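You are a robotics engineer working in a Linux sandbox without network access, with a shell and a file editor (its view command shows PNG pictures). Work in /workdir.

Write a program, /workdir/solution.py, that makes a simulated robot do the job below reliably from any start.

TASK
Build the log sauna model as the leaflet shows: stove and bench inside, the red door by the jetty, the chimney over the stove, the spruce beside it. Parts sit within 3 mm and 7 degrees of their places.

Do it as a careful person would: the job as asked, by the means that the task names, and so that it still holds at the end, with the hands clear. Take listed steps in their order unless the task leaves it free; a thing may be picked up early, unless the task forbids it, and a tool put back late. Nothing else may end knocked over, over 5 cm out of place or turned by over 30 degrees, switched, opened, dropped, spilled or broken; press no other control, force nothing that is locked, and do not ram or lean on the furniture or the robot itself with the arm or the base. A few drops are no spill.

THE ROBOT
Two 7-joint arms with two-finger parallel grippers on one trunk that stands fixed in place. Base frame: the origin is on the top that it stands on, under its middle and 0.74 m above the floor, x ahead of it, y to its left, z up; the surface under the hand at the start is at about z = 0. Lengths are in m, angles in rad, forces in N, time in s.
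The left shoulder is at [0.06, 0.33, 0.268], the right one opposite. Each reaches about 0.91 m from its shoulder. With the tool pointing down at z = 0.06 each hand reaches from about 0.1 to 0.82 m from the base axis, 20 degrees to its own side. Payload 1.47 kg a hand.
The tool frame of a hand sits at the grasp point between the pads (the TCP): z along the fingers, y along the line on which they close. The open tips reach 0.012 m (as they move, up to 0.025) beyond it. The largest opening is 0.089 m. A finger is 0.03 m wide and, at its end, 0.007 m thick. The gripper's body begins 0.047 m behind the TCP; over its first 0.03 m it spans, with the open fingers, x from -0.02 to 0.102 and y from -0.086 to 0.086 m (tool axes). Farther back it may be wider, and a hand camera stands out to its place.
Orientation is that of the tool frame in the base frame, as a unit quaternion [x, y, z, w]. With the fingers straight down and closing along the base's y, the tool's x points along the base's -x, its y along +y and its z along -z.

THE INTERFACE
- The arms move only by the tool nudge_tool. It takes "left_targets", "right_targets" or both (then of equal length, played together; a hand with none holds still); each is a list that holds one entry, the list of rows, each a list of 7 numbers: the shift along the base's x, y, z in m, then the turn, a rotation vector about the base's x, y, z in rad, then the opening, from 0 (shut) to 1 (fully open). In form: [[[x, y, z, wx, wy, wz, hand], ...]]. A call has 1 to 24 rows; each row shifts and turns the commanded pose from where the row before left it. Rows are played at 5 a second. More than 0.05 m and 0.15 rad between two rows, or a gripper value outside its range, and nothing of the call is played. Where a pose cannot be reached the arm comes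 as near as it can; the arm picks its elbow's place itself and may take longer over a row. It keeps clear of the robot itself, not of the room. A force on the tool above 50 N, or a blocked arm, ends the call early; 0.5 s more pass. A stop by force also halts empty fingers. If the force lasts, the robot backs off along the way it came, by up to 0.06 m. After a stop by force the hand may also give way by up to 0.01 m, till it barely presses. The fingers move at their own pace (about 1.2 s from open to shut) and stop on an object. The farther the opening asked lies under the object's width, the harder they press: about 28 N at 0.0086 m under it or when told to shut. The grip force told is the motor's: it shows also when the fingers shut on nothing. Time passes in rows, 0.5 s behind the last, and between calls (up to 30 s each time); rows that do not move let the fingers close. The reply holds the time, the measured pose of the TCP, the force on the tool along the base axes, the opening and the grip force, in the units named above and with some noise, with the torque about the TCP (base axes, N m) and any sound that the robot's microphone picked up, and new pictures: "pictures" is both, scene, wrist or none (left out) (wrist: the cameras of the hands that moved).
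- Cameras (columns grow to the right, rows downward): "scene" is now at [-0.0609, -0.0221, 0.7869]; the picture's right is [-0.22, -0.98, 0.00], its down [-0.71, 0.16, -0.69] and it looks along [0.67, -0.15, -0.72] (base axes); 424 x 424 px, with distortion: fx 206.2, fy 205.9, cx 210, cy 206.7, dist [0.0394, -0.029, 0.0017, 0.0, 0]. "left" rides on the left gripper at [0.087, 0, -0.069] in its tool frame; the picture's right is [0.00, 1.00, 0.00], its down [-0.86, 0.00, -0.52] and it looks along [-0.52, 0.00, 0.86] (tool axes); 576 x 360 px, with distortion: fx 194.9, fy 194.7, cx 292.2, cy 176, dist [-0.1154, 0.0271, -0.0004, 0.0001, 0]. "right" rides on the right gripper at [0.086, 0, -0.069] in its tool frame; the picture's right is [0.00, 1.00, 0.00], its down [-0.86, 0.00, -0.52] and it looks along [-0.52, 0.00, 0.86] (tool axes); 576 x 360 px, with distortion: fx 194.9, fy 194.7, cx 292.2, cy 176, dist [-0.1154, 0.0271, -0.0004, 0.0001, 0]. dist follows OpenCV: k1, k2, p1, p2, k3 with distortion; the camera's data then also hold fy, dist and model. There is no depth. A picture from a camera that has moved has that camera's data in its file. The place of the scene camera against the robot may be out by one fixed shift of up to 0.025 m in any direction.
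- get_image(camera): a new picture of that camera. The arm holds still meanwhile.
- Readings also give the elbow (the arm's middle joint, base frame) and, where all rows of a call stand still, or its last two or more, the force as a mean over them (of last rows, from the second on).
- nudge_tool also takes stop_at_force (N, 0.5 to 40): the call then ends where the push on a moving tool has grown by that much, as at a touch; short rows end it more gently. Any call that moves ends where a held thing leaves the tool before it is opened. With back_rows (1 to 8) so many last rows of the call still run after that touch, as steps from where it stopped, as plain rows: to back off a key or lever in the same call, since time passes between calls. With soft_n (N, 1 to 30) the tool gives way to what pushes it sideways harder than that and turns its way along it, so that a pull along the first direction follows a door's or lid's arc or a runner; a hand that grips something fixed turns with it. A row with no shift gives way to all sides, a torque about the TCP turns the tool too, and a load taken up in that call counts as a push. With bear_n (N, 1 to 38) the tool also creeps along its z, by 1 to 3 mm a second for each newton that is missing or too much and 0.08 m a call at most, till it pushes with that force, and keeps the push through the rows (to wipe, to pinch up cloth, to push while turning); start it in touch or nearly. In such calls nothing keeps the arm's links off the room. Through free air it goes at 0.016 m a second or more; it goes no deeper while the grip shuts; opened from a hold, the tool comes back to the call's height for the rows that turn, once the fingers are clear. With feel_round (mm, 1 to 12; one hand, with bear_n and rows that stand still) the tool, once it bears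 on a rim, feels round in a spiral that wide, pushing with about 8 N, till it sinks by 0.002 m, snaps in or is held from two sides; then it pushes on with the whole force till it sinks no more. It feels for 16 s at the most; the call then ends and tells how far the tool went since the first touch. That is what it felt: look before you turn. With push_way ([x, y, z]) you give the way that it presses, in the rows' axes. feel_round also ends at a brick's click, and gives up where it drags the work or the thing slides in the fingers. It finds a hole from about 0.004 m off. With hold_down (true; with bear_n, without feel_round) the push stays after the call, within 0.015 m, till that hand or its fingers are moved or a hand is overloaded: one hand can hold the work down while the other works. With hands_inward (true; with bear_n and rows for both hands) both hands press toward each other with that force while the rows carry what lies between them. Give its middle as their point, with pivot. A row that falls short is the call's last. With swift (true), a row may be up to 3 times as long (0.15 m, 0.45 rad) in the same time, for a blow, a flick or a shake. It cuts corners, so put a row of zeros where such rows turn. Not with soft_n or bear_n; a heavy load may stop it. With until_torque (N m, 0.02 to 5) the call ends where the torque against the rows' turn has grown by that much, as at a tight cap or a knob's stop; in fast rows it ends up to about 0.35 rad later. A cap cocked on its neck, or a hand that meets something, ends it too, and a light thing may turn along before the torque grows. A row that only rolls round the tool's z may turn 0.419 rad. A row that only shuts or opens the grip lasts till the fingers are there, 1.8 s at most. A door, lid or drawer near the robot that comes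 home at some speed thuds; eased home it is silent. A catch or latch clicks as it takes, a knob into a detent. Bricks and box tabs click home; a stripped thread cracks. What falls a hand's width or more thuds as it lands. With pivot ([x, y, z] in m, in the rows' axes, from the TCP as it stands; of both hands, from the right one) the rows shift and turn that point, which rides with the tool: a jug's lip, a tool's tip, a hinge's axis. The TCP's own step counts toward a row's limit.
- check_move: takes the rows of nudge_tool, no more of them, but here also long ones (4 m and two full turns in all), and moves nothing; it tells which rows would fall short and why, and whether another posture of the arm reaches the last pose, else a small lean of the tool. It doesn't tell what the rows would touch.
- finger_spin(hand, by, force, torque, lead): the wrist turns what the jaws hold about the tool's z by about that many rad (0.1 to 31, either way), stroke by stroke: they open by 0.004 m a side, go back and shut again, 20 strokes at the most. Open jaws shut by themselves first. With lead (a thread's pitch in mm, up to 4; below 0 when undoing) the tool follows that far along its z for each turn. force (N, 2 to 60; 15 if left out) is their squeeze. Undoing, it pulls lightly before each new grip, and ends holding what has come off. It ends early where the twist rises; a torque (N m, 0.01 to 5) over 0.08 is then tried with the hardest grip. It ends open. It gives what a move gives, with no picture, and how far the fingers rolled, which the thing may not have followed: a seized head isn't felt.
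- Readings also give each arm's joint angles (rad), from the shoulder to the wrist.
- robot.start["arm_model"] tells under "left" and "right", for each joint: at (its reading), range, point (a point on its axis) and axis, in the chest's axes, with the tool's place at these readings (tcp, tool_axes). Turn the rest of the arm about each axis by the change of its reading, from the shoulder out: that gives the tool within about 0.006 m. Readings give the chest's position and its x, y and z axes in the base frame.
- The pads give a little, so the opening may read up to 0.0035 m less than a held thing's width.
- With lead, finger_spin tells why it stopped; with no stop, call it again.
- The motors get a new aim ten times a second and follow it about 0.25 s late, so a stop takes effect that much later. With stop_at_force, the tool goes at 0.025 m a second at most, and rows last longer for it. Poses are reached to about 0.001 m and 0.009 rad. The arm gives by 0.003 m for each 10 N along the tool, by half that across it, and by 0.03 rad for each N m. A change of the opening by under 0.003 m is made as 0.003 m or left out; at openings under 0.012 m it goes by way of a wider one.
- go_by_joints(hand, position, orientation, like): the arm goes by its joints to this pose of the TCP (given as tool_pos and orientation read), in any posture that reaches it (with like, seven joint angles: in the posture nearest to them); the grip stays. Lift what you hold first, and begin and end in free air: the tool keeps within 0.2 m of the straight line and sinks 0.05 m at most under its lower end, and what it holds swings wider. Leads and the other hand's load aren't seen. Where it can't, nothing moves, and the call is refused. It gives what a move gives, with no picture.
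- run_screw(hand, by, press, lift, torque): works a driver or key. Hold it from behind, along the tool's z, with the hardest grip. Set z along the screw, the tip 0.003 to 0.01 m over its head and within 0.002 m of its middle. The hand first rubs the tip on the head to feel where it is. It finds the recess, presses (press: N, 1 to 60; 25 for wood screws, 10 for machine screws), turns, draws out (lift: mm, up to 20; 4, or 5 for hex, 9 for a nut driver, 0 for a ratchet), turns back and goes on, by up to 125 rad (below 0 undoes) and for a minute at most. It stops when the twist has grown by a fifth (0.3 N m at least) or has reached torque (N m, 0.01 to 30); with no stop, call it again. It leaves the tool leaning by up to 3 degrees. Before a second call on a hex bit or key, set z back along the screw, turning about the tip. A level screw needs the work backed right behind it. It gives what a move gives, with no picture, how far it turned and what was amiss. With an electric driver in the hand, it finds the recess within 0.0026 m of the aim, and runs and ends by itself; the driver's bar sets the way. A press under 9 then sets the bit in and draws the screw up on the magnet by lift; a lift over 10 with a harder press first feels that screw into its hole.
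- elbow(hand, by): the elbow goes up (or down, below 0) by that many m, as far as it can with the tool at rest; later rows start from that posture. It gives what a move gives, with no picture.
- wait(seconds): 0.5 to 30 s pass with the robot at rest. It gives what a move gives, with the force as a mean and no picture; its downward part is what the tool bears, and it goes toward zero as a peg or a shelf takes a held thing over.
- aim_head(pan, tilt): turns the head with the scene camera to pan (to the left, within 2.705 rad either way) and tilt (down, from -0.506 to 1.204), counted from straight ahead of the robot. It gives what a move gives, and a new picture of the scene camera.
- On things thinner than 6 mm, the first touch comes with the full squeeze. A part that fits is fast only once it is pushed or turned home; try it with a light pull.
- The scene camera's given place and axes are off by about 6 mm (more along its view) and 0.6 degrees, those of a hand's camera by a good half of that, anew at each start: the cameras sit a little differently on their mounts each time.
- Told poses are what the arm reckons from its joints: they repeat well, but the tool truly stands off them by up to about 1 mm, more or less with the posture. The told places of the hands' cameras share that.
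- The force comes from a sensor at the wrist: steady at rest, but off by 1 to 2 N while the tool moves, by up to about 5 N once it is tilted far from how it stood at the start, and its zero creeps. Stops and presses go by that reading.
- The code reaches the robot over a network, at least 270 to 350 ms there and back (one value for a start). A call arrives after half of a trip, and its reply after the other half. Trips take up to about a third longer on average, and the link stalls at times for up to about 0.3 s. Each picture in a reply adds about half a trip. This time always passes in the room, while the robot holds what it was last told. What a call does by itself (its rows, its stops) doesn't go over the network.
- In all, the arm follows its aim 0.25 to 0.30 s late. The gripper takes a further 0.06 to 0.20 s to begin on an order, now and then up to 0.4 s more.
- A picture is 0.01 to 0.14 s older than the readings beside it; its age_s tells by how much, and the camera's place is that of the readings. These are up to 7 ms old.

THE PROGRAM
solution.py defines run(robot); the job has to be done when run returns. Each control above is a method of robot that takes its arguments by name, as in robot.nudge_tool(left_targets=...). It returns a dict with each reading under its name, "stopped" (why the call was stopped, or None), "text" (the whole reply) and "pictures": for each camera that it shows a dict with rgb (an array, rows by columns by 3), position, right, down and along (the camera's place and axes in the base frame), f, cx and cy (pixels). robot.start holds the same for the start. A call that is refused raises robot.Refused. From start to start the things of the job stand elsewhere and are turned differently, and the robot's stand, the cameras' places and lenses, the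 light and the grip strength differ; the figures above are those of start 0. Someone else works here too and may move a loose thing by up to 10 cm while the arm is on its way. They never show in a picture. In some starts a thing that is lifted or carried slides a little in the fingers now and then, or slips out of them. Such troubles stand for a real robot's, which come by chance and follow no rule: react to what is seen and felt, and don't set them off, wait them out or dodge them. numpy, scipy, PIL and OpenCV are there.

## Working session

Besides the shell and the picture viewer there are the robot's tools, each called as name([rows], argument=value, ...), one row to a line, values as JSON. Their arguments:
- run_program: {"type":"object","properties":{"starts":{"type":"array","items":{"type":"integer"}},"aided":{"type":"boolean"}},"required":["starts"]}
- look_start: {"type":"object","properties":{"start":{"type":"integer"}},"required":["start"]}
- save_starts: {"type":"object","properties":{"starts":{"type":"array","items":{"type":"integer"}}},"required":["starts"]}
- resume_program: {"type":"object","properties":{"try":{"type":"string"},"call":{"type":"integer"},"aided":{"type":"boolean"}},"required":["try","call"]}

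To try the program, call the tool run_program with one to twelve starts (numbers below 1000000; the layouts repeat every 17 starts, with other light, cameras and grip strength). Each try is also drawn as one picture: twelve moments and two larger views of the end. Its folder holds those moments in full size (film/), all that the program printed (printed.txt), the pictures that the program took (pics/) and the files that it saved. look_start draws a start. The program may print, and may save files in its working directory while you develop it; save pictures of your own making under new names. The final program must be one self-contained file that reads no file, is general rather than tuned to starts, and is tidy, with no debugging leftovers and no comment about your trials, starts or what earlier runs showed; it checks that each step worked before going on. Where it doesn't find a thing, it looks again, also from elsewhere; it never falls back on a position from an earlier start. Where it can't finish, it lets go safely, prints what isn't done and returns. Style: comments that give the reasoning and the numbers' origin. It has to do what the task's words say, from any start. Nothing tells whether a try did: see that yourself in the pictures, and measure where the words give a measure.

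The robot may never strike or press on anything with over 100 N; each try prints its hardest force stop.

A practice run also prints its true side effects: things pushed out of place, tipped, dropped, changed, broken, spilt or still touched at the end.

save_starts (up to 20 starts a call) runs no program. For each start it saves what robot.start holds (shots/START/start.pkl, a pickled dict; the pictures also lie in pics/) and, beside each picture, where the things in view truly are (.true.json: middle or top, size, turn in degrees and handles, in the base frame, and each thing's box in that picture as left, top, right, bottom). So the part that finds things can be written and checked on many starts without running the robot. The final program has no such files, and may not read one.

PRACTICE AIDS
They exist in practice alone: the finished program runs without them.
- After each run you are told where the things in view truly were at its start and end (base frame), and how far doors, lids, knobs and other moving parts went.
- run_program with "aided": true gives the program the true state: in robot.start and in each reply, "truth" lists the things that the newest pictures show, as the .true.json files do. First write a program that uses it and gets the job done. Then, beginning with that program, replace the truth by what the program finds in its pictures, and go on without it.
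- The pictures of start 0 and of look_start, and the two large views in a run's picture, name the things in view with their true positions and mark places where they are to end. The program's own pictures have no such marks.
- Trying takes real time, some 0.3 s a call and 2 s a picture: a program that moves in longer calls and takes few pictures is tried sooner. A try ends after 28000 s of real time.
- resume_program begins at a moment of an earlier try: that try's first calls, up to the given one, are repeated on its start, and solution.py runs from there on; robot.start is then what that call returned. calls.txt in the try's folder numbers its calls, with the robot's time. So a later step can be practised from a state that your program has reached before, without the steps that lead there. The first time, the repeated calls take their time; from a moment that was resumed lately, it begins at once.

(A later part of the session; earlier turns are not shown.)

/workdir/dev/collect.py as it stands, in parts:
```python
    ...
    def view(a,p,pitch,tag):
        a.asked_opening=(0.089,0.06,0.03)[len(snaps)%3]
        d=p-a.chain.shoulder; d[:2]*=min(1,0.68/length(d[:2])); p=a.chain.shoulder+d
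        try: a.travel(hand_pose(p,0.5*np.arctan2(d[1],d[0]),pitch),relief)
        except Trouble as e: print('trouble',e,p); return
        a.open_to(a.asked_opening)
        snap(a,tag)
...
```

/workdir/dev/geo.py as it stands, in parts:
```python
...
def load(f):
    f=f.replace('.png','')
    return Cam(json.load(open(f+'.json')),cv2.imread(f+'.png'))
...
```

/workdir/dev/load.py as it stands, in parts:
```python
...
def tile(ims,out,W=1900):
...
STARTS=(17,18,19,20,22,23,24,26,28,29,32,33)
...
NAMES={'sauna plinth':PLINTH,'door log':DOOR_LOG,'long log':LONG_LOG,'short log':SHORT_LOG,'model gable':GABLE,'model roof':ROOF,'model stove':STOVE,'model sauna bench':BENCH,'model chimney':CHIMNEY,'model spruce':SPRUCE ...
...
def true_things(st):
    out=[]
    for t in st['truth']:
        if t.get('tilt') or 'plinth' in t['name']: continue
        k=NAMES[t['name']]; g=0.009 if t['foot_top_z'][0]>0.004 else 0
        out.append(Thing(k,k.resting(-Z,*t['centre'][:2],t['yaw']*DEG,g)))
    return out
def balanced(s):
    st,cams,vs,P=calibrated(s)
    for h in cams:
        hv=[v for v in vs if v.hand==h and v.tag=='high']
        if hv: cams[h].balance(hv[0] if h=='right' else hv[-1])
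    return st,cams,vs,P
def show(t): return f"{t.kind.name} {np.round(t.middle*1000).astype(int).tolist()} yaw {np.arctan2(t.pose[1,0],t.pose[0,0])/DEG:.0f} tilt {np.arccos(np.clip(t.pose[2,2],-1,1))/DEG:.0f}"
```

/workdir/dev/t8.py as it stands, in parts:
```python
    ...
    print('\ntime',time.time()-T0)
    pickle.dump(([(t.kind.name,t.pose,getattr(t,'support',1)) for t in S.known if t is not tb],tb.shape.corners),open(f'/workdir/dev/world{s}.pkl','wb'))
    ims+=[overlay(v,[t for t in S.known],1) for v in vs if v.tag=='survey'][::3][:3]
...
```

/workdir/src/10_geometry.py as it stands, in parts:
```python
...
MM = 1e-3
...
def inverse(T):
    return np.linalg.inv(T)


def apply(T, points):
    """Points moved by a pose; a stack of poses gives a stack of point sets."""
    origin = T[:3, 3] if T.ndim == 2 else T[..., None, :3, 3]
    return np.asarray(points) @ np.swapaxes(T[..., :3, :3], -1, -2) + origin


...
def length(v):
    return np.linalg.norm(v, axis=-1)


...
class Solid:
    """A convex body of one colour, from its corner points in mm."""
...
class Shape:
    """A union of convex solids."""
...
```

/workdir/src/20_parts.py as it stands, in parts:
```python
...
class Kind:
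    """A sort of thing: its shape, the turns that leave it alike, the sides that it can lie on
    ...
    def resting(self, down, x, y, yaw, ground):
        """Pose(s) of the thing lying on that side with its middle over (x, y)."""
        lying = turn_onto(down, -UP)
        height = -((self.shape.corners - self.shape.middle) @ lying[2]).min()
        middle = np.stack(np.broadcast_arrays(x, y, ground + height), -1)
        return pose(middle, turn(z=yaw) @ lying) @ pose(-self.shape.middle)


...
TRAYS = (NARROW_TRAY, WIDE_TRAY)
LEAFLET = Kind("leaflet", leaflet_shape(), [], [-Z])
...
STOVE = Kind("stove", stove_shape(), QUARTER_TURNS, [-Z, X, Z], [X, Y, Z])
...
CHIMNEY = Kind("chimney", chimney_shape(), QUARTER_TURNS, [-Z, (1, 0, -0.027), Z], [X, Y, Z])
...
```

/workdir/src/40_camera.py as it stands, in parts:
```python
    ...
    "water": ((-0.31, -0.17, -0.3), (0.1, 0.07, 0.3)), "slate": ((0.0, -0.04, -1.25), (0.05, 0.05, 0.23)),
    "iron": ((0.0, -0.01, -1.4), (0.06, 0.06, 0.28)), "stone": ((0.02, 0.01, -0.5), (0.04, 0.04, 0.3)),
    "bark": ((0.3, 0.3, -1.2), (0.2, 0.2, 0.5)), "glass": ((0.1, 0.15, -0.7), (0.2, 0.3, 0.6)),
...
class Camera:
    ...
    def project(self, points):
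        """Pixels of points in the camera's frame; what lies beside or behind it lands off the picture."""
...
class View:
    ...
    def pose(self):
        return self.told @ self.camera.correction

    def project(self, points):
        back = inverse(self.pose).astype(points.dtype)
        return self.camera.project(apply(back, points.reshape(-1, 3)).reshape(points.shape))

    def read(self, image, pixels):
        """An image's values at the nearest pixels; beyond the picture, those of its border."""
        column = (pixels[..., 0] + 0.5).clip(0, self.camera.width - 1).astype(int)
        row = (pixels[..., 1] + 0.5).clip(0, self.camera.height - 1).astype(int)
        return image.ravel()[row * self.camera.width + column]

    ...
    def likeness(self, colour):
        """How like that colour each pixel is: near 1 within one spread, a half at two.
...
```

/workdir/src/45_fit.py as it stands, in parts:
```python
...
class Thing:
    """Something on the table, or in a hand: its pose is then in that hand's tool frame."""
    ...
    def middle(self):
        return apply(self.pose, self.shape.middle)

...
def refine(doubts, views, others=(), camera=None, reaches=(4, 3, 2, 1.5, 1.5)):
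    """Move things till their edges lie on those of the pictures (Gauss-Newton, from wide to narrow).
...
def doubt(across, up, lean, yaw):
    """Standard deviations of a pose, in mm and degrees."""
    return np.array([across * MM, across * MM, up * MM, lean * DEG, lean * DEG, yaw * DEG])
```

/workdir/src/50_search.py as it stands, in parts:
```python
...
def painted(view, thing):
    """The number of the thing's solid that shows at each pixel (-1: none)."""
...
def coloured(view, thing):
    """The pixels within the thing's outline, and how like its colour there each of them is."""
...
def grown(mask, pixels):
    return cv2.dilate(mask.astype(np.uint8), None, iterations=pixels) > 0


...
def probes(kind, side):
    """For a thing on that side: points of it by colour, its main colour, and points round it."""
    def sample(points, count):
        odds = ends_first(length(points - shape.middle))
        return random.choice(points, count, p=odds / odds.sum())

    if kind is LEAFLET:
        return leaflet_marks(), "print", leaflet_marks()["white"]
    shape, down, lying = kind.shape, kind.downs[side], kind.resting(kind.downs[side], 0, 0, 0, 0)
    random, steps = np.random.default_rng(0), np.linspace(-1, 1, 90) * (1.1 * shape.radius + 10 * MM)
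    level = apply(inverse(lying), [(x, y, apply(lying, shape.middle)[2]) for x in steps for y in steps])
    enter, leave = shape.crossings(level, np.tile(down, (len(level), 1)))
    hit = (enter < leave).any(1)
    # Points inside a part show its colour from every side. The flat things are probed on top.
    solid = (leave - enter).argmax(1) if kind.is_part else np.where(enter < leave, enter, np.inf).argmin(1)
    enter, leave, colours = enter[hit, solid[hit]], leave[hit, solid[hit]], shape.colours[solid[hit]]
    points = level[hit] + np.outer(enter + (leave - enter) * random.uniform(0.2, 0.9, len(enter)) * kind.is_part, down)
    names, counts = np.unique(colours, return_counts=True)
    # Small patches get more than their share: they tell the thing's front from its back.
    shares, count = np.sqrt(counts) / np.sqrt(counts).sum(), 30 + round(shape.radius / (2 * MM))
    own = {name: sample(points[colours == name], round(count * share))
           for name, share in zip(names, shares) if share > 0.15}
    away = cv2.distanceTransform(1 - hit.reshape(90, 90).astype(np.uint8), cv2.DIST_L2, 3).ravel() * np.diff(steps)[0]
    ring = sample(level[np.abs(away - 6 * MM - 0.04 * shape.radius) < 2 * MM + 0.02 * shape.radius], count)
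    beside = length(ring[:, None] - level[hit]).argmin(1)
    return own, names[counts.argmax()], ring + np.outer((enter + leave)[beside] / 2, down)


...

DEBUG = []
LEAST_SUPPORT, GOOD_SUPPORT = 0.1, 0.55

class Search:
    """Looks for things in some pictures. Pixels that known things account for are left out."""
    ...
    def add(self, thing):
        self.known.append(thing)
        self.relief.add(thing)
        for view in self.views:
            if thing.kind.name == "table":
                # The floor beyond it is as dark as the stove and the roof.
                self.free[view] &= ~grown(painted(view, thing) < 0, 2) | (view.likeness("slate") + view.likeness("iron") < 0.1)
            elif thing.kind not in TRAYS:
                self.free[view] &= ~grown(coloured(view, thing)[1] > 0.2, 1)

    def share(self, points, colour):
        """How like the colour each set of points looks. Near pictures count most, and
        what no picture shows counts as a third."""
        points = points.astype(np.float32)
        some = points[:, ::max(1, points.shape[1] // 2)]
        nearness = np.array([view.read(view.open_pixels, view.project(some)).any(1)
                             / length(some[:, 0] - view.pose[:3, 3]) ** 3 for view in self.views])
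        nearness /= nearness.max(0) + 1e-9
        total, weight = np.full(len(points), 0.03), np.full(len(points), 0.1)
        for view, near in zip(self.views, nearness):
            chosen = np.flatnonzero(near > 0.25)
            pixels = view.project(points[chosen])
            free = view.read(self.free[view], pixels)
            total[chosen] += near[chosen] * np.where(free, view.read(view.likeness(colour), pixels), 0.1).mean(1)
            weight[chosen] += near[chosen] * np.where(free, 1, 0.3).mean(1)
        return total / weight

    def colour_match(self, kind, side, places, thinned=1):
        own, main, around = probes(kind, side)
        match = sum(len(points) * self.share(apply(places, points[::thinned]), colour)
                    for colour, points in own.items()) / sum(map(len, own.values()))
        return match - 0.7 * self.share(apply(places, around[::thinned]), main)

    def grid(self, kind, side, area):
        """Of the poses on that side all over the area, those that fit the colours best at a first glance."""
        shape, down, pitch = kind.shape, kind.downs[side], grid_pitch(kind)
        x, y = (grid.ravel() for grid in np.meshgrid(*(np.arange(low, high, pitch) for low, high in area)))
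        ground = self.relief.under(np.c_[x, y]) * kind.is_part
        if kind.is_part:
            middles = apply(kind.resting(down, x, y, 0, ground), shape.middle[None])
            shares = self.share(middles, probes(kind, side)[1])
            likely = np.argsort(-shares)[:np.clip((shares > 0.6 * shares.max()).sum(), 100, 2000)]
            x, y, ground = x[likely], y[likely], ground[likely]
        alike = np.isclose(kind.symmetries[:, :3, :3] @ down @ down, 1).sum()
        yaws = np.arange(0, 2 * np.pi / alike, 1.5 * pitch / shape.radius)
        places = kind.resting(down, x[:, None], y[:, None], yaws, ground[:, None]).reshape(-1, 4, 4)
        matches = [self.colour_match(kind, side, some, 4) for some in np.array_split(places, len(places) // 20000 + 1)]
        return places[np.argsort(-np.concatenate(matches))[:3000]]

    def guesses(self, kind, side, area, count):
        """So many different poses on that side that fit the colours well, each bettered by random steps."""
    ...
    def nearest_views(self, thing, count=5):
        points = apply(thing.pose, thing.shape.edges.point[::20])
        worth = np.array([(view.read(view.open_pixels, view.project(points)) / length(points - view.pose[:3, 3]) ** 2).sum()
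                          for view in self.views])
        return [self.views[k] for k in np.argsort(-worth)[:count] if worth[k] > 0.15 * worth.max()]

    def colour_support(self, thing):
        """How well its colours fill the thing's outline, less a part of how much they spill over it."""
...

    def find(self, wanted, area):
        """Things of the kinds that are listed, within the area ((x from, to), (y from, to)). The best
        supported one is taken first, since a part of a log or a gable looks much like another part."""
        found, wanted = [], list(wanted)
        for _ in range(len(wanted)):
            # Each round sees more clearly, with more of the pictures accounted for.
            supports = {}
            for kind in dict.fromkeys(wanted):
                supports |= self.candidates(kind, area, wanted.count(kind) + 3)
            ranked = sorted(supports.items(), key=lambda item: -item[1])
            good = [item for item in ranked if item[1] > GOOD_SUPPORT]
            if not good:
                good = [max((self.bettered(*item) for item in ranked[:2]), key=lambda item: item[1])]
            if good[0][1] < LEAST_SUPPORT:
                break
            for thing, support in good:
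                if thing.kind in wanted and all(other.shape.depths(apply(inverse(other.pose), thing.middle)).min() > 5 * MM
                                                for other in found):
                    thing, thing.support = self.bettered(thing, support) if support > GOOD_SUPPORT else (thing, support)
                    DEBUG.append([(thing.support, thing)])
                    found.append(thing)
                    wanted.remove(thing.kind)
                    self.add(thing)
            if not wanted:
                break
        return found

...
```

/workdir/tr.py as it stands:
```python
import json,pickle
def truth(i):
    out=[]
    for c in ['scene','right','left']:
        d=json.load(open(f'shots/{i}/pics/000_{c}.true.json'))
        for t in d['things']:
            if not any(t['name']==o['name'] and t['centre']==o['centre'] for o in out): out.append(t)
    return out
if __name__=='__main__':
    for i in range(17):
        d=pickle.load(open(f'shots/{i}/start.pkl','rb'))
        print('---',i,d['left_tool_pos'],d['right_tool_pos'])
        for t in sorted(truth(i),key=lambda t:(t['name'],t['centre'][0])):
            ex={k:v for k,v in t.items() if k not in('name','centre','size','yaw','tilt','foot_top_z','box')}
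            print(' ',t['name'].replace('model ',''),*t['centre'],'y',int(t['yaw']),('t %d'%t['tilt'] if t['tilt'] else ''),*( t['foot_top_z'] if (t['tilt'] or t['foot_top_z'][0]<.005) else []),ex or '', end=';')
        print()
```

```bash
cd /workdir; sleep 60; cat v/a.txt v/b.txt | cut -c1-260
```

```text
-- 17 plinth [486, -161, 15] yaw 87 tilt 0
(9s)[0.45 leaflet [246, -187, 130] yaw 4 tilt 0] (6s)[0.53 narrow tray [536, 86, 4] yaw -180 tilt 0] (6s)[0.45 wide tray [532, -467, 4] yaw -179 tilt 0] (10s)
  0.52 roof [390, -571, 35] yaw 88 tilt 4 | model roof 1 y88 t4 (27s)
  0.83 bench [620, -490, 25] yaw 103 tilt 0 | model sauna bench 1 y103 t0 0.73 0.73 0.72 0.72 0.72 0.68 0.67 0.66 0.62 0.58 0.78 0.68 (4s)
  0.55 spruce [370, 256, 12] yaw 4 tilt 102 | ??? (4s)
  0.60 chimney [390, 21, 29] yaw -3 tilt 0 | ??? (9s)
  0.22 stove [309, -141, 68] yaw -130 tilt 144 | ??? 
time 76.51505017280579
-- 18 plinth [566, -456, 15] yaw -19 tilt 0
(5s)[0.36 leaflet [243, -531, 130] yaw 2 tilt 0] (3s)[0.66 narrow tray [535, -212, 4] yaw -0 tilt 0] (6s)[0.41 wide tray [534, -765, 4] yaw -180 tilt 0] (9s)
  0.52 roof [474, -922, 34] yaw 166 tilt 4 | model roof 2 y166 t4 (33s)0.81 
  0.79 bench [695, -839, 21] yaw 65 tilt 15 | model sauna bench 2 y65 t15 0.76 0.76 0.75 0.75 0.75 0.73 0.69 0.70 0.67 0.66 0.65 (7s)
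  0.55 spruce [306, -194, 12] yaw 62 tilt 103 | ??? (6s)
  0.75 chimney [403, -259, 30] yaw 1 tilt 0 | model chimney 2 y90 t0 (2s)
  0.21 stove [746, -991, 11] yaw 67 tilt 90 | ??? 
time 71.36197757720947
-- 19 plinth [591, -444, 15] yaw -15 tilt 0
(5s)[0.32 leaflet [265, -525, 130] yaw -2 tilt 0] (3s)[0.60 narrow tray [539, -213, 4] yaw 180 tilt 0] (6s)[0.48 wide tray [537, -765, 4] yaw -180 tilt 0] (8s)
  0.52 roof [472, -867, 39] yaw -41 tilt 0 | ??? (25s)
  0.81 bench [624, -782, 25] yaw 100 tilt 0 | model sauna bench 2 y100 t0 0.78 0.76 0.72 0.72 0.72 0.71 0.71 0.67 0.68 0.64 0.72 0.61 (14s)
  0.50 spruce [396, -161, 41] yaw 54 tilt 0 | ??? (2s)
  0.72 chimney [406, -259, 29] yaw -89 tilt 0 | model chimney 2 y90 t0 (4s)
  0.46 stove [724, -873, 11] yaw 166 tilt 90 | model stove 2 y13 t90 
time 66.56287741661072
-- 20 plinth [536, -151, 15] yaw 4 tilt 0
(8s)[0.44 leaflet [254, -184, 130] yaw 1 tilt 0] (6s)[0.57 narrow tray [524, 80, 4] yaw 4 tilt 0] (6s)[0.46 wide tray [539, -466, 4] yaw -179 tilt 0] (10s)
  0.53 roof [432, -610, 34] yaw -175 tilt 4 | model roof 1 y-175 t4 (28s)
  0.82 bench [644, -525, 25] yaw 90 tilt 0 | model sauna bench 0 y91 t0 0.73 0.70 0.68 0.66 0.68 0.64 0.64 0.64 0.60 0.59 0.73 0.66 (18s)
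  0.50 spruce [369, 109, 42] yaw 32 tilt 2 | ??? (3s)
  0.73 chimney [406, -8, 29] yaw -88 tilt 0 | ??? (6s)
  0.35 stove [727, -577, 11] yaw 23 tilt 90 | model stove 3 y-168 t90 
time 86.5148572921753
-- 22 plinth [549, -100, 15] yaw 89 tilt 0
(9s)[0.46 leaflet [250, -133, 130] yaw 3 tilt 0] (6s)[0.54 narrow tray [523, 135, 4] yaw 2 tilt 0] (6s)[0.39 wide tray [535, -418, 4] yaw -180 tilt 0] (10s)
  0.38 roof [466, -521, 39] yaw 28 tilt 0 | model roof 2 y28 t0 (29s)0.73 
  0.72 bench [660, -491, 25] yaw 160 tilt 0 | model sauna bench 2 y160 t0 0.70 0.69 0.70 0.67 0.66 0.64 0.63 0.62 0.61 0.57 0.62 (9s)
  0.46 spruce [283, 192, 11] yaw -3 tilt 103 | ??? (7s)
  0.17 chimney [347, 106, 11] yaw -24 tilt 88 | ??? (6s)
  0.13 stove [756, 342, 11] yaw -107 tilt 90 | ??? 
time 82.70884323120117
-- 23 plinth [458, -361, 15] yaw -91 tilt 0
(5s)[0.37 leaflet [243, -403, 130] yaw 1 tilt 0] (2s)[0.63 narrow tray [532, -119, 4] yaw 3 tilt 0] (7s)[0.39 wide tray [534, -664, 4] yaw -180 tilt 0] (9s)
  0.58 roof [447, -780, 36] yaw 93 tilt 1 | model roof 3 y93 t1 (26s)
  0.85 bench [604, -779, 24] yaw 87 tilt 0 | model sauna bench 3 y87 t0 0.77 0.77 0.77 0.75 0.71 0.71 0.68 0.66 0.66 0.72 0.72 0.59 (5s)
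  0.54 spruce [386, 42, 13] yaw -30 tilt 103 | ??? (2s)
  0.76 chimney [404, -171, 30] yaw 3 tilt 0 | ??? (5s)
  0.57 stove [666, -811, 25] yaw -24 tilt 0 | model stove 4 y-113 t0 
time 61.94294548034668
-- 24 plinth [471, 130, 15] yaw 90 tilt 0
(10s)[0.29 leaflet [243, 94, 130] yaw 4 tilt 0] (6s)[0.47 narrow tray [528, 375, 4] yaw 179 tilt 0] (6s)[0.35 wide tray [537, -166, 4] yaw -180 tilt 0] (10s)
  0.48 roof [432, -307, 34] yaw 170 tilt 4 | model roof 2 y170 t4 (55s)0.79 0.71 0.69 0.68 0.67 
  0.65 bench [700, -271, 20] yaw -70 tilt 14 | model sauna bench 1 y-70 t13 
  0.64 long log [683, 401, 18] yaw 64 tilt 14 | door log 1 y-115 t13 0.63 0.59 0.59 
  0.68 short log [697, -23, 16] yaw 53 tilt 6 | short log 1 y-127 t10 0.57 0.53 (13s)
  0.47 spruce [384, 486, 32] yaw 47 tilt 0 | ??? (4s)
  0.69 chimney [393, 287, 29] yaw -38 tilt 0 | ??? (7s)
  0.48 stove [689, -344, 18] yaw 47 tilt 0 | model stove 1 y-41 t0 
time 113.42745447158813
-- 26 plinth [578, -156, 15] yaw 27 tilt 0
(4s)[0.42 leaflet [242, -205, 130] yaw -0 tilt 0] (3s)[0.62 narrow tray [535, 87, 4] yaw 180 tilt 0] (5s)[0.46 wide tray [534, -466, 4] yaw 0 tilt 0] (5s)
  0.59 roof [456, -570, 39] yaw 66 tilt 0 | model roof 1 y66 t0 (43s)
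  0.77 bench [657, -520, 25] yaw 58 tilt 0 | model sauna bench 1 y58 t0 0.74 
  0.73 short log [624, 65, 19] yaw 90 tilt 0 | ??? 0.72 
  0.72 short log [709, -379, 7] yaw 88 tilt 90 | short log 1 y-92 t90 0.70 0.69 0.68 0.64 0.56 0.66 0.70 
  0.37 long log [515, -356, 23] yaw 89 tilt 4 | ??? (14s)
  0.53 spruce [395, 143, 42] yaw 112 tilt 0 | ??? (5s)
  0.57 chimney [350, 9, 9] yaw -170 tilt 88 | ??? (8s)
  0.25 stove [613, -599, 19] yaw 145 tilt 90 | model stove 11 y-52 t0 
time 88.61455035209656
-- 28 plinth [594, -145, 15] yaw 172 tilt 0
(5s)[0.47 leaflet [243, -169, 130] yaw 2 tilt 0] (2s)[0.66 narrow tray [536, 84, 4] yaw 180 tilt 0] (6s)[0.45 wide tray [536, -465, 4] yaw -180 tilt 0] (6s)
  0.59 roof [503, -612, 38] yaw -109 tilt 0 | model roof 1 y-109 t0 (32s)
  0.75 short log [626, 66, 18] yaw 90 tilt 0 | long log 19 y90 t0 
  0.75 bench [666, -475, 25] yaw -148 tilt 0 | model sauna bench 1 y-148 t0 0.75 0.73 0.71 0.71 0.71 0.71 0.68 0.66 0.74 
  0.68 long log [730, 78, 10] yaw 103 tilt 0 | door log 1 y103 t180 
  0.32 long log [515, -355, 18] yaw 90 tilt 1 | ??? (4s)
  0.58 spruce [412, 259, 11] yaw -86 tilt 102 | ??? (2s)
  0.73 chimney [405, 41, 29] yaw -89 tilt 0 | ??? (2s)
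  0.59 stove [674, -564, 26] yaw 66 tilt 0 | model stove 2 y-24 t0 
time 59.8565468788147
-- 29 plinth [566, -456, 15] yaw -178 tilt 0
(5s)[0.40 leaflet [246, -528, 130] yaw 3 tilt 0] (3s)[0.61 narrow tray [525, -218, 4] yaw 178 tilt 0] (6s)[0.44 wide tray [537, -765, 4] yaw -180 tilt 0] (11s)
  0.35 roof [460, -888, 39] yaw -149 tilt 5 | model roof 2 y-149 t4 (20s)
  0.84 bench [629, -780, 25] yaw -54 tilt 0 | model sauna bench 2 y-54 t0 0.77 0.76 
  0.75 short log [712, -727, 6] yaw 76 tilt 90 | short log 3 y-104 t90 0.74 0.73 0.73 0.72 
  0.70 gable [361, -598, 6] yaw 76 tilt 90 | ??? 0.69 0.69 0.69 0.65 (13s)
  0.54 spruce [388, -185, 41] yaw 29 tilt 0 | ??? (2s)
  0.76 chimney [383, -275, 29] yaw 20 tilt 0 | model chimney 2 y-71 t0 (2s)
  0.58 stove [716, -897, 11] yaw -170 tilt 90 | model stove 3 y-75 t90 
time 62.450610637664795
-- 32 plinth [484, -458, 15] yaw 90 tilt 0
(6s)[0.31 leaflet [252, -520, 130] yaw -0 tilt 0] (3s)[0.61 narrow tray [536, -212, 4] yaw 180 tilt 0] (6s)[0.45 wide tray [535, -764, 4] yaw -180 tilt 0] (9s)
  0.39 roof [403, -868, 37] yaw 33 tilt 5 | model roof 1 y33 t5 (25s)
  0.82 bench [728, -802, 11] yaw 173 tilt 135 | model sauna bench 1 y173 t133 0.80 0.75 0.74 0.73 0.73 0.71 0.71 0.70 0.68 
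  0.68 long log [689, -236, 18] yaw 113 tilt 19 | door log 2 y-67 t14 0.67 0.67 (17s)
  0.46 spruce [388, -186, 41] yaw 12 tilt 0 | ??? (2s)
  0.71 chimney [404, -259, 29] yaw -88 tilt 0 | ??? (12s)
  0.13 stove [317, -472, 71] yaw 141 tilt 144 | ??? 
time 78.89288306236267
-- 33 plinth [539, -453, 15] yaw 96 tilt 0
(6s)[0.33 leaflet [258, -492, 130] yaw -1 tilt 0] (6s)[0.58 narrow tray [536, -212, 4] yaw -0 tilt 0] (6s)[0.38 wide tray [535, -763, 4] yaw -180 tilt 0] (8s)
  0.49 roof [391, -867, 34] yaw 161 tilt 4 | model roof 2 y160 t4 (45s)
  0.82 bench [616, -770, 24] yaw 66 tilt 0 | model sauna bench 2 y67 t0 0.75 0.71 0.69 0.69 0.67 0.66 0.61 0.60 
  0.71 short log [694, -715, 16] yaw 119 tilt 6 | short log 2 y-61 t11 0.70 
  0.55 gable [358, -688, 8] yaw 87 tilt 91 | ??? 0.55 (11s)
  0.42 spruce [405, -174, 41] yaw 1 tilt 0 | model spruce 3 y90 t0 (2s)
  0.67 chimney [404, -259, 30] yaw -88 tilt 0 | model chimney 2 y90 t0 (4s)
  0.52 stove [709, -885, 17] yaw 86 tilt 0 | ??? 
time 88.73629093170166
```

```bash
cd /workdir; cat > dev/t9.py <<'EOF'
exec(open('/workdir/dev/load.py').read())
ims=[]
for s in (17,18,22,26,32):
    st,cams,vs,P=balanced(s)
    tr=[t for t in st['truth'] if 'stove' in t['name']]
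    if not tr: print(s,'no truth'); continue
    c=np.array(tr[0]['centre']); print(s,c,tr[0]['tilt'])
    V=sorted([v for v in vs if v.read(v.open_pixels,v.project(c))],key=lambda v:length(v.pose[:3,3]-c))[:2]
    for v in V:
        u=v.project(c).astype(int); lo=np.clip(u-30,0,[516,300]); w=np.s_[lo[1]:lo[1]+60,lo[0]:lo[0]+60]
        a=np.clip(v.rgb[w][...,::-1]*1.5,0,255).astype('u1'); b=(np.dstack([v.likeness('stone')[w],v.likeness('iron')[w],v.likeness('iron')[w]])*255).astype('u1')
        ims.append(cv2.resize(np.hstack([a,b]),None,fx=3.5,fy=3.5,interpolation=cv2.INTER_CUBIC)); print('  d',length(v.pose[:3,3]-c))
tile(ims,'v/a.png',1700)
EOF
python3 dev/t9.py
```

```text
17 [ 0.671 -0.539  0.027] 0
  d 0.29457703311975025
  d 0.318969159315269
18 no truth
22 [ 0.64  -0.545  0.027] 0
  d 0.2861032215799048
  d 0.3108735325749435
26 [ 0.613 -0.591  0.027] 0
  d 0.29615425183751654
  d 0.31391911828681357
32 [ 0.602 -0.866  0.027] 0
  d 0.24013430816650091
  d 0.28952012742368916
```

View /workdir/v/a.png

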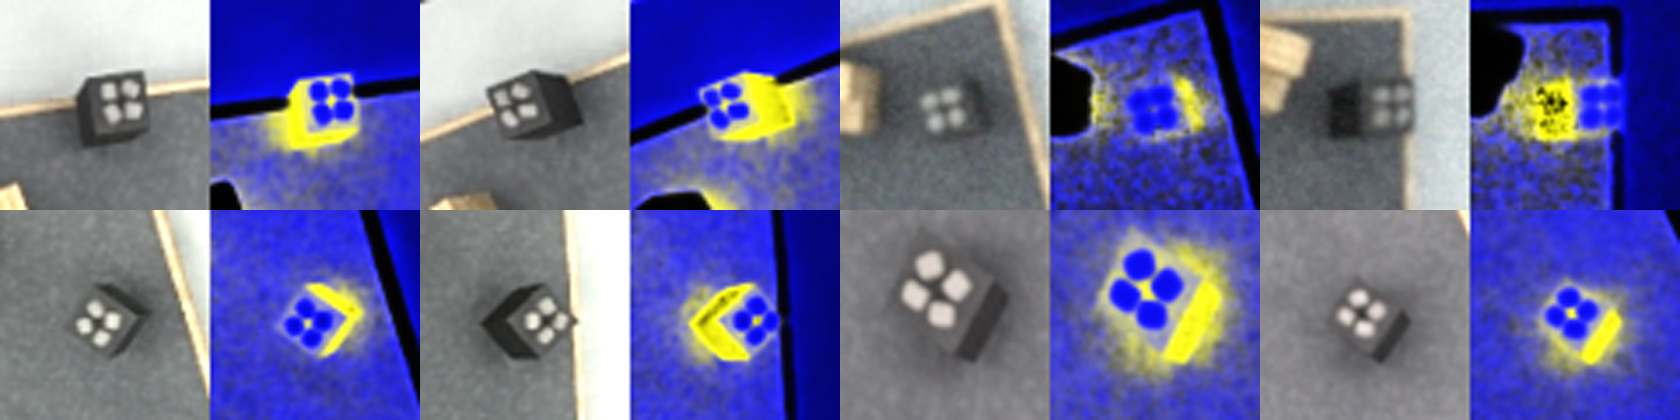

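```bash
cd /workdir; cat > dev/t9.py <<'EOF'
exec(open('/workdir/dev/load.py').read())
for s in STARTS:
    st,cams,vs,P=balanced(s)
    T=[t for t in true_things(st) if t.kind in (STOVE,CHIMNEY)]
    for t in T:
      S=Search(vs,[]); V=S.nearest_views(t,3)
      if not V: continue
      refine({t:doubt(2,1,0.1,3)},V)
      out={}
      for v in V:
        m=np.log(cv2.GaussianBlur(v.rgb,(0,0),0.6)/v.camera.white+0.03).mean(2); n=painted(v,t)
        def at(name,p): out.setdefault(name,[]).extend(v.read(m,v.project(apply(t.pose,np.array(p)*MM))))
        if t.kind is STOVE:
            at('stone',[(4*a,4*b,35) for a in(1,-1) for b in (1,-1)]); at('top',[(9*a,9*b,30.7) for a in(1,-1) for b in (1,-1)])
            e=apply(inverse(t.pose),v.pose[:3,3]); k=np.abs(e[:2]).argmax(); p=np.array([0,0,14.]); p[k]=11*np.sign(e[k]); at('side',[p])
            out.setdefault('felt',[]).extend(m[grown(n>=0,12)&~grown(n>=0,8)][::5])
        else: at('cap',[(7*a,7*b,40.4) for a in(1,-1) for b in (1,-1)])
      print(s,t.kind.name,{k:round(float(np.median(x)),2) for k,x in out.items()})
EOF
python3 dev/t9.py
```

```text
17 stove {'stone': -0.2, 'top': -0.95, 'side': -1.5, 'felt': -0.43}
18 chimney {'cap': -0.26}
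19 chimney {'cap': -0.2}
22 stove {'stone': -0.32, 'top': -0.85, 'side': -1.69, 'felt': -0.6}
23 stove {'stone': -0.22, 'top': -0.83, 'side': -1.42, 'felt': -0.0}
24 stove {'stone': -0.28, 'top': -0.67, 'side': -1.12, 'felt': 0.02}
26 stove {'stone': -0.15, 'top': -0.85, 'side': -1.43, 'felt': -0.61}
28 stove {'stone': -0.24, 'top': -0.91, 'side': -1.53, 'felt': -0.54}
29 chimney {'cap': -0.19}
32 stove {'stone': -0.22, 'top': -0.93, 'side': -1.46, 'felt': -0.68}
33 chimney {'cap': -0.24}
```

```bash
cd /workdir; python3 - <<'EOF'
p='/workdir/src/50_search.py'
s=open(p).read()
s=s.replace('''            if thing.kind.name == "table":
                # The floor beyond it is as dark as the stove and the roof.
                self.free[view] &= ~grown(painted(view, thing) < 0, 2) | (view.likeness("slate") + view.likeness("iron") < 0.1)
            elif thing.kind not in TRAYS:
                self.free[view] &= ~grown(coloured(view, thing)[1] > 0.2, 1)
''','''            # The floor beyond the table, and some of the leaflet's print, are as dark as the stove and the roof.
            dark = view.likeness("slate") + view.likeness("iron") > 0.1
            if thing.kind.name == "table":
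                self.free[view] &= ~(grown(painted(view, thing) < 0, 3) & dark)
            elif thing.kind is LEAFLET:
                self.free[view] &= ~((painted(view, thing) >= 0) & dark)
            elif thing.kind not in TRAYS:
                self.free[view] &= ~grown(coloured(view, thing)[1] > 0.2, 1)
''')
s=s.replace('''            middles = apply(kind.resting(down, x, y, 0, ground), shape.middle[None])
            shares = self.share(middles, probes(kind, side)[1])
''','''            own, main, _ = probes(kind, side)
            # The stove's middle is hidden by its stones, so a compact part is tried at a few points.
            points = own[main][:6] if shape.radius < 0.025 else shape.middle[None]
            shares = self.share(apply(kind.resting(down, x, y, 0, ground), points), main)
''')
s=s.replace("def find(self, wanted, area):","def find(self, wanted, area, least=LEAST_SUPPORT):").replace("if good[0][1] < LEAST_SUPPORT:","if good[0][1] < least:")
s=s.replace("                    DEBUG.append([(thing.support, thing)])\n","").replace("DEBUG = []\n","")
open(p,'w').write(s)
p='/workdir/src/40_camera.py'
s=open(p).read()
s=s.replace('"stone": ((0.02, 0.01, -0.5), (0.04, 0.04, 0.3))','"stone": ((0.02, 0.01, -0.28), (0.04, 0.04, 0.16))').replace('"iron": ((0.0, -0.01, -1.4), (0.06, 0.06, 0.28))','"iron": ((0.0, -0.01, -1.35), (0.06, 0.06, 0.28))')
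open(p,'w').write(s)
EOF
cat > dev/t10.py <<'EOF'
exec(open('/workdir/dev/load.py').read())
KINDS={k.name:k for k in list(NAMES.values())+[LEAFLET,*TRAYS]}
def world(s):
    th,c=pickle.load(open(f'/workdir/dev/world{s}.pkl','rb'))
    table=Thing(Kind("table", Shape([Solid(c/MM,'white')]), [], [-Z]), np.eye(4))
    out=[]
    for n,p,su in th:
        t=Thing(KINDS[n],p); t.support=su; out.append(t)
    return table,out
if __name__=='__main__':
  for s in map(int,sys.argv[1:]):
    st,cams,vs,P=balanced(s); tb,th=world(s); y=P.middle[1]
    S=Search(vs,[tb]+[t for t in th if t.kind is not STOVE]); t0=time.time()
    f=S.find([STOVE],((0.29,0.76),(y-0.6,y+0.48)))
    tr=[(t['centre'],t['yaw'],t['tilt']) for t in st['truth'] if 'stove' in t['name']]
    print(s,[(round(t.support,2),show(t)) for t in f],tr,round(time.time()-t0),flush=True)
    pickle.dump(([(t.kind.name,t.pose,getattr(t,'support',1)) for t in S.known if t is not tb],tb.shape.corners),open(f'/workdir/dev/world{s}.pkl','wb'))
EOF
export OMP_NUM_THREADS=1 OPENBLAS_NUM_THREADS=1; python3 dev/t10.py 17 18 19 20 22 23 & python3 dev/t10.py 24 26 28 29 32 33; wait
```

```text
24 [(np.float64(0.12), 'stove [749, -413, 19] yaw -179 tilt 180')] [([0.688, -0.344, 0.018], -41.0, 0)] 5
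17 [(np.float64(0.54), 'stove [670, -541, 26] yaw 92 tilt 0')] [([0.671, -0.539, 0.027], -178.0, 0)] 5
18 [(np.float64(0.23), 'stove [754, -1004, 11] yaw -23 tilt 90')] [] 2
26 [] [([0.613, -0.591, 0.027], -52.0, 0)] 6
19 [(np.float64(0.26), 'stove [718, -871, 10] yaw 16 tilt 90')] [([0.722, -0.874, 0.011], 13.0, 90)] 4
28 [(np.float64(0.54), 'stove [674, -564, 26] yaw 66 tilt 0')] [([0.673, -0.565, 0.027], -24.0, 0)] 6
29 [(np.float64(0.46), 'stove [712, -898, 10] yaw 42 tilt 90')] [([0.714, -0.899, 0.011], -75.0, 90)] 4
20 [(np.float64(0.33), 'stove [727, -577, 11] yaw -9 tilt 90')] [([0.73, -0.578, 0.011], -168.0, 90)] 6
32 [(np.float64(0.11), 'stove [518, -195, 27] yaw 179 tilt 180')] [([0.602, -0.866, 0.027], -151.0, 0)] 8
22 [(np.float64(0.11), 'stove [747, -648, 18] yaw 177 tilt 180')] [([0.64, -0.545, 0.027], 90.0, 0)] 6
33 [(np.float64(0.48), 'stove [709, -885, 17] yaw 86 tilt 0')] [] 4
23 [(np.float64(0.53), 'stove [666, -811, 25] yaw 64 tilt 0')] [([0.668, -0.813, 0.027], -113.0, 0)] 6
```

```bash
cd /workdir; cat > dev/t9.py <<'EOF'
__name__='x'
exec(open('/workdir/dev/t10.py').read())
for s in (17,22,24,26,32):
    st,cams,vs,P=balanced(s); tb,th=world(s); y=P.middle[1]
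    S=Search(vs,[tb]+[t for t in th if t.kind is not STOVE])
    t=[t for t in true_things(st) if t.kind is STOVE][0]
    V=S.nearest_views(t); e=refine({t:doubt(3,1,.3,5)},V,S.known)[t]
    print(s,'edges',round(e,2),'colour',round(S.colour_support(t),2),'match',S.colour_match(STOVE,0,t.pose[None]),{c:S.share(apply(t.pose[None],p),c) for c,p in probes(STOVE,0)[0].items()},S.share(apply(t.pose[None],probes(STOVE,0)[2]),'iron'),show(t))
    for side in range(3): print('   ',[(round(float(m),2),np.round((apply(p,STOVE.shape.middle)-t.middle)[:2]*1000).astype(int).tolist()) for m,p in S.guesses(STOVE,side,((0.29,0.76),(y-0.6,y+0.48)),4)])
EOF
python3 dev/t9.py
```

```text
17 edges 0.91 colour 0.59 match [0.48] {np.str_('iron'): array([0.683])} [0.289] stove [670, -541, 26] yaw -178 tilt 0
    [(0.52, [-231, 179]), (0.57, [-2, -212]), (0.53, [6, -212]), (0.51, [-230, 124])]
    [(0.53, [3, -2]), (0.52, [-3, -206]), (0.53, [2, -2]), (0.53, [2, -2])]
    [(0.57, [-6, -210]), (0.55, [-6, -210]), (0.48, [-151, 620]), (0.5, [-106, -207])]
22 edges 0.8 colour 0.45 match [0.261] {np.str_('iron'): array([0.523])} [0.374] stove [639, -547, 26] yaw 91 tilt 0
    [(0.51, [109, -108]), (0.5, [108, 76]), (0.49, [108, 38]), (0.49, [108, -89])]
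    [(0.4, [107, 842]), (0.41, [-337, -158]), (0.4, [116, 827]), (0.38, [107, -109])]
    [(0.51, [106, -95]), (0.5, [106, -77]), (0.51, [106, 55]), (0.5, [106, -50])]
24 edges 0.75 colour 0.6 match [0.477] {np.str_('iron'): array([0.544])} [0.096] stove [689, -344, 18] yaw -42 tilt 0
    [(0.55, [58, 881]), (0.55, [59, 869]), (0.52, [57, 808]), (0.53, [60, -59])]
    [(0.46, [55, 876]), (0.4, [68, -57]), (0.46, [54, 875]), (0.39, [68, 114])]
    [(0.54, [58, -58]), (0.55, [56, 862]), (0.53, [59, -34]), (0.52, [55, 869])]
26 edges 0.93 colour 0.5 match [0.282] {np.str_('iron'): array([0.615])} [0.475] stove [612, -591, 26] yaw -52 tilt 0
    [(0.59, [66, -159]), (0.57, [62, -159]), (0.53, [-166, 229]), (0.52, [-121, 203])]
    [(0.5, [57, -155]), (0.44, [54, -166]), (0.45, [74, -166]), (0.46, [68, -163])]
    [(0.56, [60, -159]), (0.51, [52, -157]), (0.51, [-119, 217]), (0.5, [-148, 195])]
32 edges 0.88 colour 0.48 match [0.204] {np.str_('iron'): array([0.559])} [0.507] stove [601, -865, 26] yaw -152 tilt 0
    [(0.52, [-129, 709]), (0.52, [-129, 681]), (0.54, [-129, 680]), (0.5, [-82, 661])]
    [(0.4, [-81, 670]), (0.38, [-126, 657]), (0.37, [-127, 654]), (0.38, [-78, 660])]
    [(0.47, [-82, 650]), (0.46, [-82, 659]), (0.45, [-158, 218]), (0.45, [-154, 207])]
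```

```bash
cd /workdir; python3 - <<'EOF'
p='/workdir/src/50_search.py'
s=open(p).read()
a=s.index("            # The floor beyond the table, and some"); b=s.index("    def share(")
s=s[:a]+'''            if thing.kind.name == "table":
                outline = painted(view, thing) < 0
            else:
                outline, likeness = coloured(view, thing)
                self.free[view] &= ~grown(likeness > 0.2, 1) | (thing.kind is LEAFLET)
            # Shadows, the floor beyond the table and some of the leaflet's print are as dark as the stove.
            self.free[view] &= ~(grown(outline, 5) & (view.likeness("slate") + view.likeness("iron") > 0.2))

'''+s[b:]
s=s.replace('''        self.relief.add(thing)
        for view in self.views:
''','''        self.relief.add(thing)
        for view in self.views if thing.kind not in TRAYS else ():
''')
s=s.replace('''    away = cv2.distanceTransform(''','''    if kind is STOVE:
        # Its top is as grey as the trays' felt: the four bright stones tell more of it.
        own["stone"] = np.repeat([solid.corners.mean(0) for solid in shape.solids[1:]], 8, axis=0)
    away = cv2.distanceTransform(''')
open(p,'w').write(s)
EOF
python3 dev/t9.py; python3 tr.py | grep -o -e '--- [0-9]*' -e 'stove [^;]*' | paste -sd' ' | fold -w 250
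```

```text
17 edges 0.91 colour 0.59 match [0.596] {np.str_('iron'): array([0.683]), 'stone': array([0.948])} [0.289] stove [670, -541, 26] yaw -178 tilt 0
    [(0.59, [1, -1]), (0.6, [-1, -1]), (0.6, [-1, -1]), (0.38, [-221, -211])]
    [(0.53, [3, -3]), (0.52, [4, -2]), (0.53, [3, -2]), (0.45, [-256, -213])]
    [(0.32, [6, -198]), (0.36, [-252, -201]), (0.34, [-257, -198]), (0.35, [11, -195])]
22 edges 0.8 colour 0.44 match [0.451] {np.str_('iron'): array([0.523]), 'stone': array([0.95])} [0.37] stove [639, -547, 26] yaw 91 tilt 0
    [(0.48, [0, -2]), (0.44, [0, -2]), (0.44, [0, -2]), (0.27, [-345, -151])]
    [(0.39, [-235, -150]), (0.39, [-236, -150]), (0.39, [-235, -149]), (0.36, [108, 900])]
    [(0.34, [-327, -146]), (0.33, [-333, -138]), (0.29, [-297, -145]), (0.32, [-233, -142])]
24 edges 0.75 colour 0.6 match [0.66] {np.str_('iron'): array([0.544]), 'stone': array([0.962])} [0.096] stove [689, -344, 18] yaw -42 tilt 0
    [(0.23, [58, 879]), (0.22, [-197, 255]), (0.2, [57, 939]), (0.18, [-299, -118])]
    [(0.64, [-2, 1]), (0.66, [0, -2]), (0.67, [2, 2]), (0.66, [0, -1])]
    [(0.31, [54, -61]), (0.31, [55, -54]), (0.29, [55, -44]), (0.29, [55, -23])]
26 edges 0.93 colour 0.5 match [0.412] {np.str_('iron'): array([0.615]), 'stone': array([0.909])} [0.475] stove [612, -591, 26] yaw -52 tilt 0
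    [(0.51, [-2, -1]), (0.5, [-1, -2]), (0.41, [-166, -156]), (0.39, [-169, -154])]
    [(0.45, [-202, -156]), (0.42, [-186, -162]), (0.45, [-203, -155]), (0.45, [-168, -162])]
    [(0.34, [-163, -149]), (0.33, [68, -148]), (0.35, [-197, -150]), (0.31, [71, -143])]
32 edges 0.88 colour 0.48 match [0.381] {np.str_('iron'): array([0.559]), 'stone': array([0.962])} [0.507] stove [601, -865, 26] yaw -152 tilt 0
    [(0.43, [-1, -2]), (0.42, [-130, 719]), (0.39, [-130, 712]), (0.4, [-131, 715])]
    [(0.46, [-11, -9]), (0.39, [0, 10]), (0.38, [16, 7]), (0.35, [-111, 717])]
    [(0.37, [-116, 726]), (0.25, [-79, 657]), (0.27, [-119, 729]), (0.25, [-121, 703])]
--- 0 stove 0.671 -0.539 0.027 y -178   --- 1 stove 0.604 -0.909 0.027 y -91   --- 2 stove 0.722 -0.874 0.011 y 13 t 90 0.0 0.022  --- 3 stove 0.73 -0.578 0.011 y -168 t 90 0.0 0.022  --- 4 --- 5 stove 0.64 -0.545 0.027 y 90   --- 6 stove 0.668 -0.81
3 0.027 y -113   --- 7 stove 0.688 -0.344 0.018 y -41  0.0 0.035  --- 8 stove 0.609 -0.948 0.011 y 85 t 90 0.0 0.022  --- 9 stove 0.613 -0.591 0.027 y -52   --- 10 stove 0.703 -0.903 0.011 y 29 t 90 0.0 0.022  --- 11 stove 0.673 -0.565 0.027 y -24   
--- 12 stove 0.714 -0.899 0.011 y -75 t 90 0.0 0.022  --- 13 stove 0.671 -0.574 0.027 y 20   --- 14 --- 15 stove 0.602 -0.866 0.027 y -151   --- 16 stove 0.71 -0.886 0.018 y 175  0.0 0.035 
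```

```bash
cd /workdir; export OMP_NUM_THREADS=1 OPENBLAS_NUM_THREADS=1; python3 dev/t10.py 17 18 19 20 22 23 & python3 dev/t10.py 24 26 28 29 32 33; wait
```

```text
17 [(np.float64(0.54), 'stove [671, -541, 26] yaw 92 tilt 0')] [([0.671, -0.539, 0.027], -178.0, 0)] 5
24 [(np.float64(0.46), 'stove [689, -344, 18] yaw 47 tilt 0')] [([0.688, -0.344, 0.018], -41.0, 0)] 6
18 [(np.float64(0.52), 'stove [603, -908, 26] yaw -0 tilt 0')] [] 4
26 [(np.float64(0.47), 'stove [612, -591, 26] yaw 37 tilt 0')] [([0.613, -0.591, 0.027], -52.0, 0)] 5
19 [(np.float64(0.3), 'stove [721, -873, 11] yaw -8 tilt 90')] [([0.722, -0.874, 0.011], 13.0, 90)] 4
28 [(np.float64(0.55), 'stove [674, -564, 26] yaw -23 tilt 0')] [([0.673, -0.565, 0.027], -24.0, 0)] 5
29 [(np.float64(0.32), 'stove [712, -896, 10] yaw 64 tilt 90')] [([0.714, -0.899, 0.011], -75.0, 90)] 5
20 [(np.float64(0.3), 'stove [727, -577, 11] yaw 23 tilt 90')] [([0.73, -0.578, 0.011], -168.0, 90)] 7
32 [(np.float64(0.43), 'stove [601, -865, 26] yaw 28 tilt 0')] [([0.602, -0.866, 0.027], -151.0, 0)] 8
22 [(np.float64(0.36), 'stove [639, -547, 26] yaw 1 tilt 0')] [([0.64, -0.545, 0.027], 90.0, 0)] 7
33 [(np.float64(0.49), 'stove [709, -885, 17] yaw 87 tilt 0')] [] 6
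23 [(np.float64(0.53), 'stove [666, -811, 25] yaw 65 tilt 0')] [([0.668, -0.813, 0.027], -113.0, 0)] 5
```

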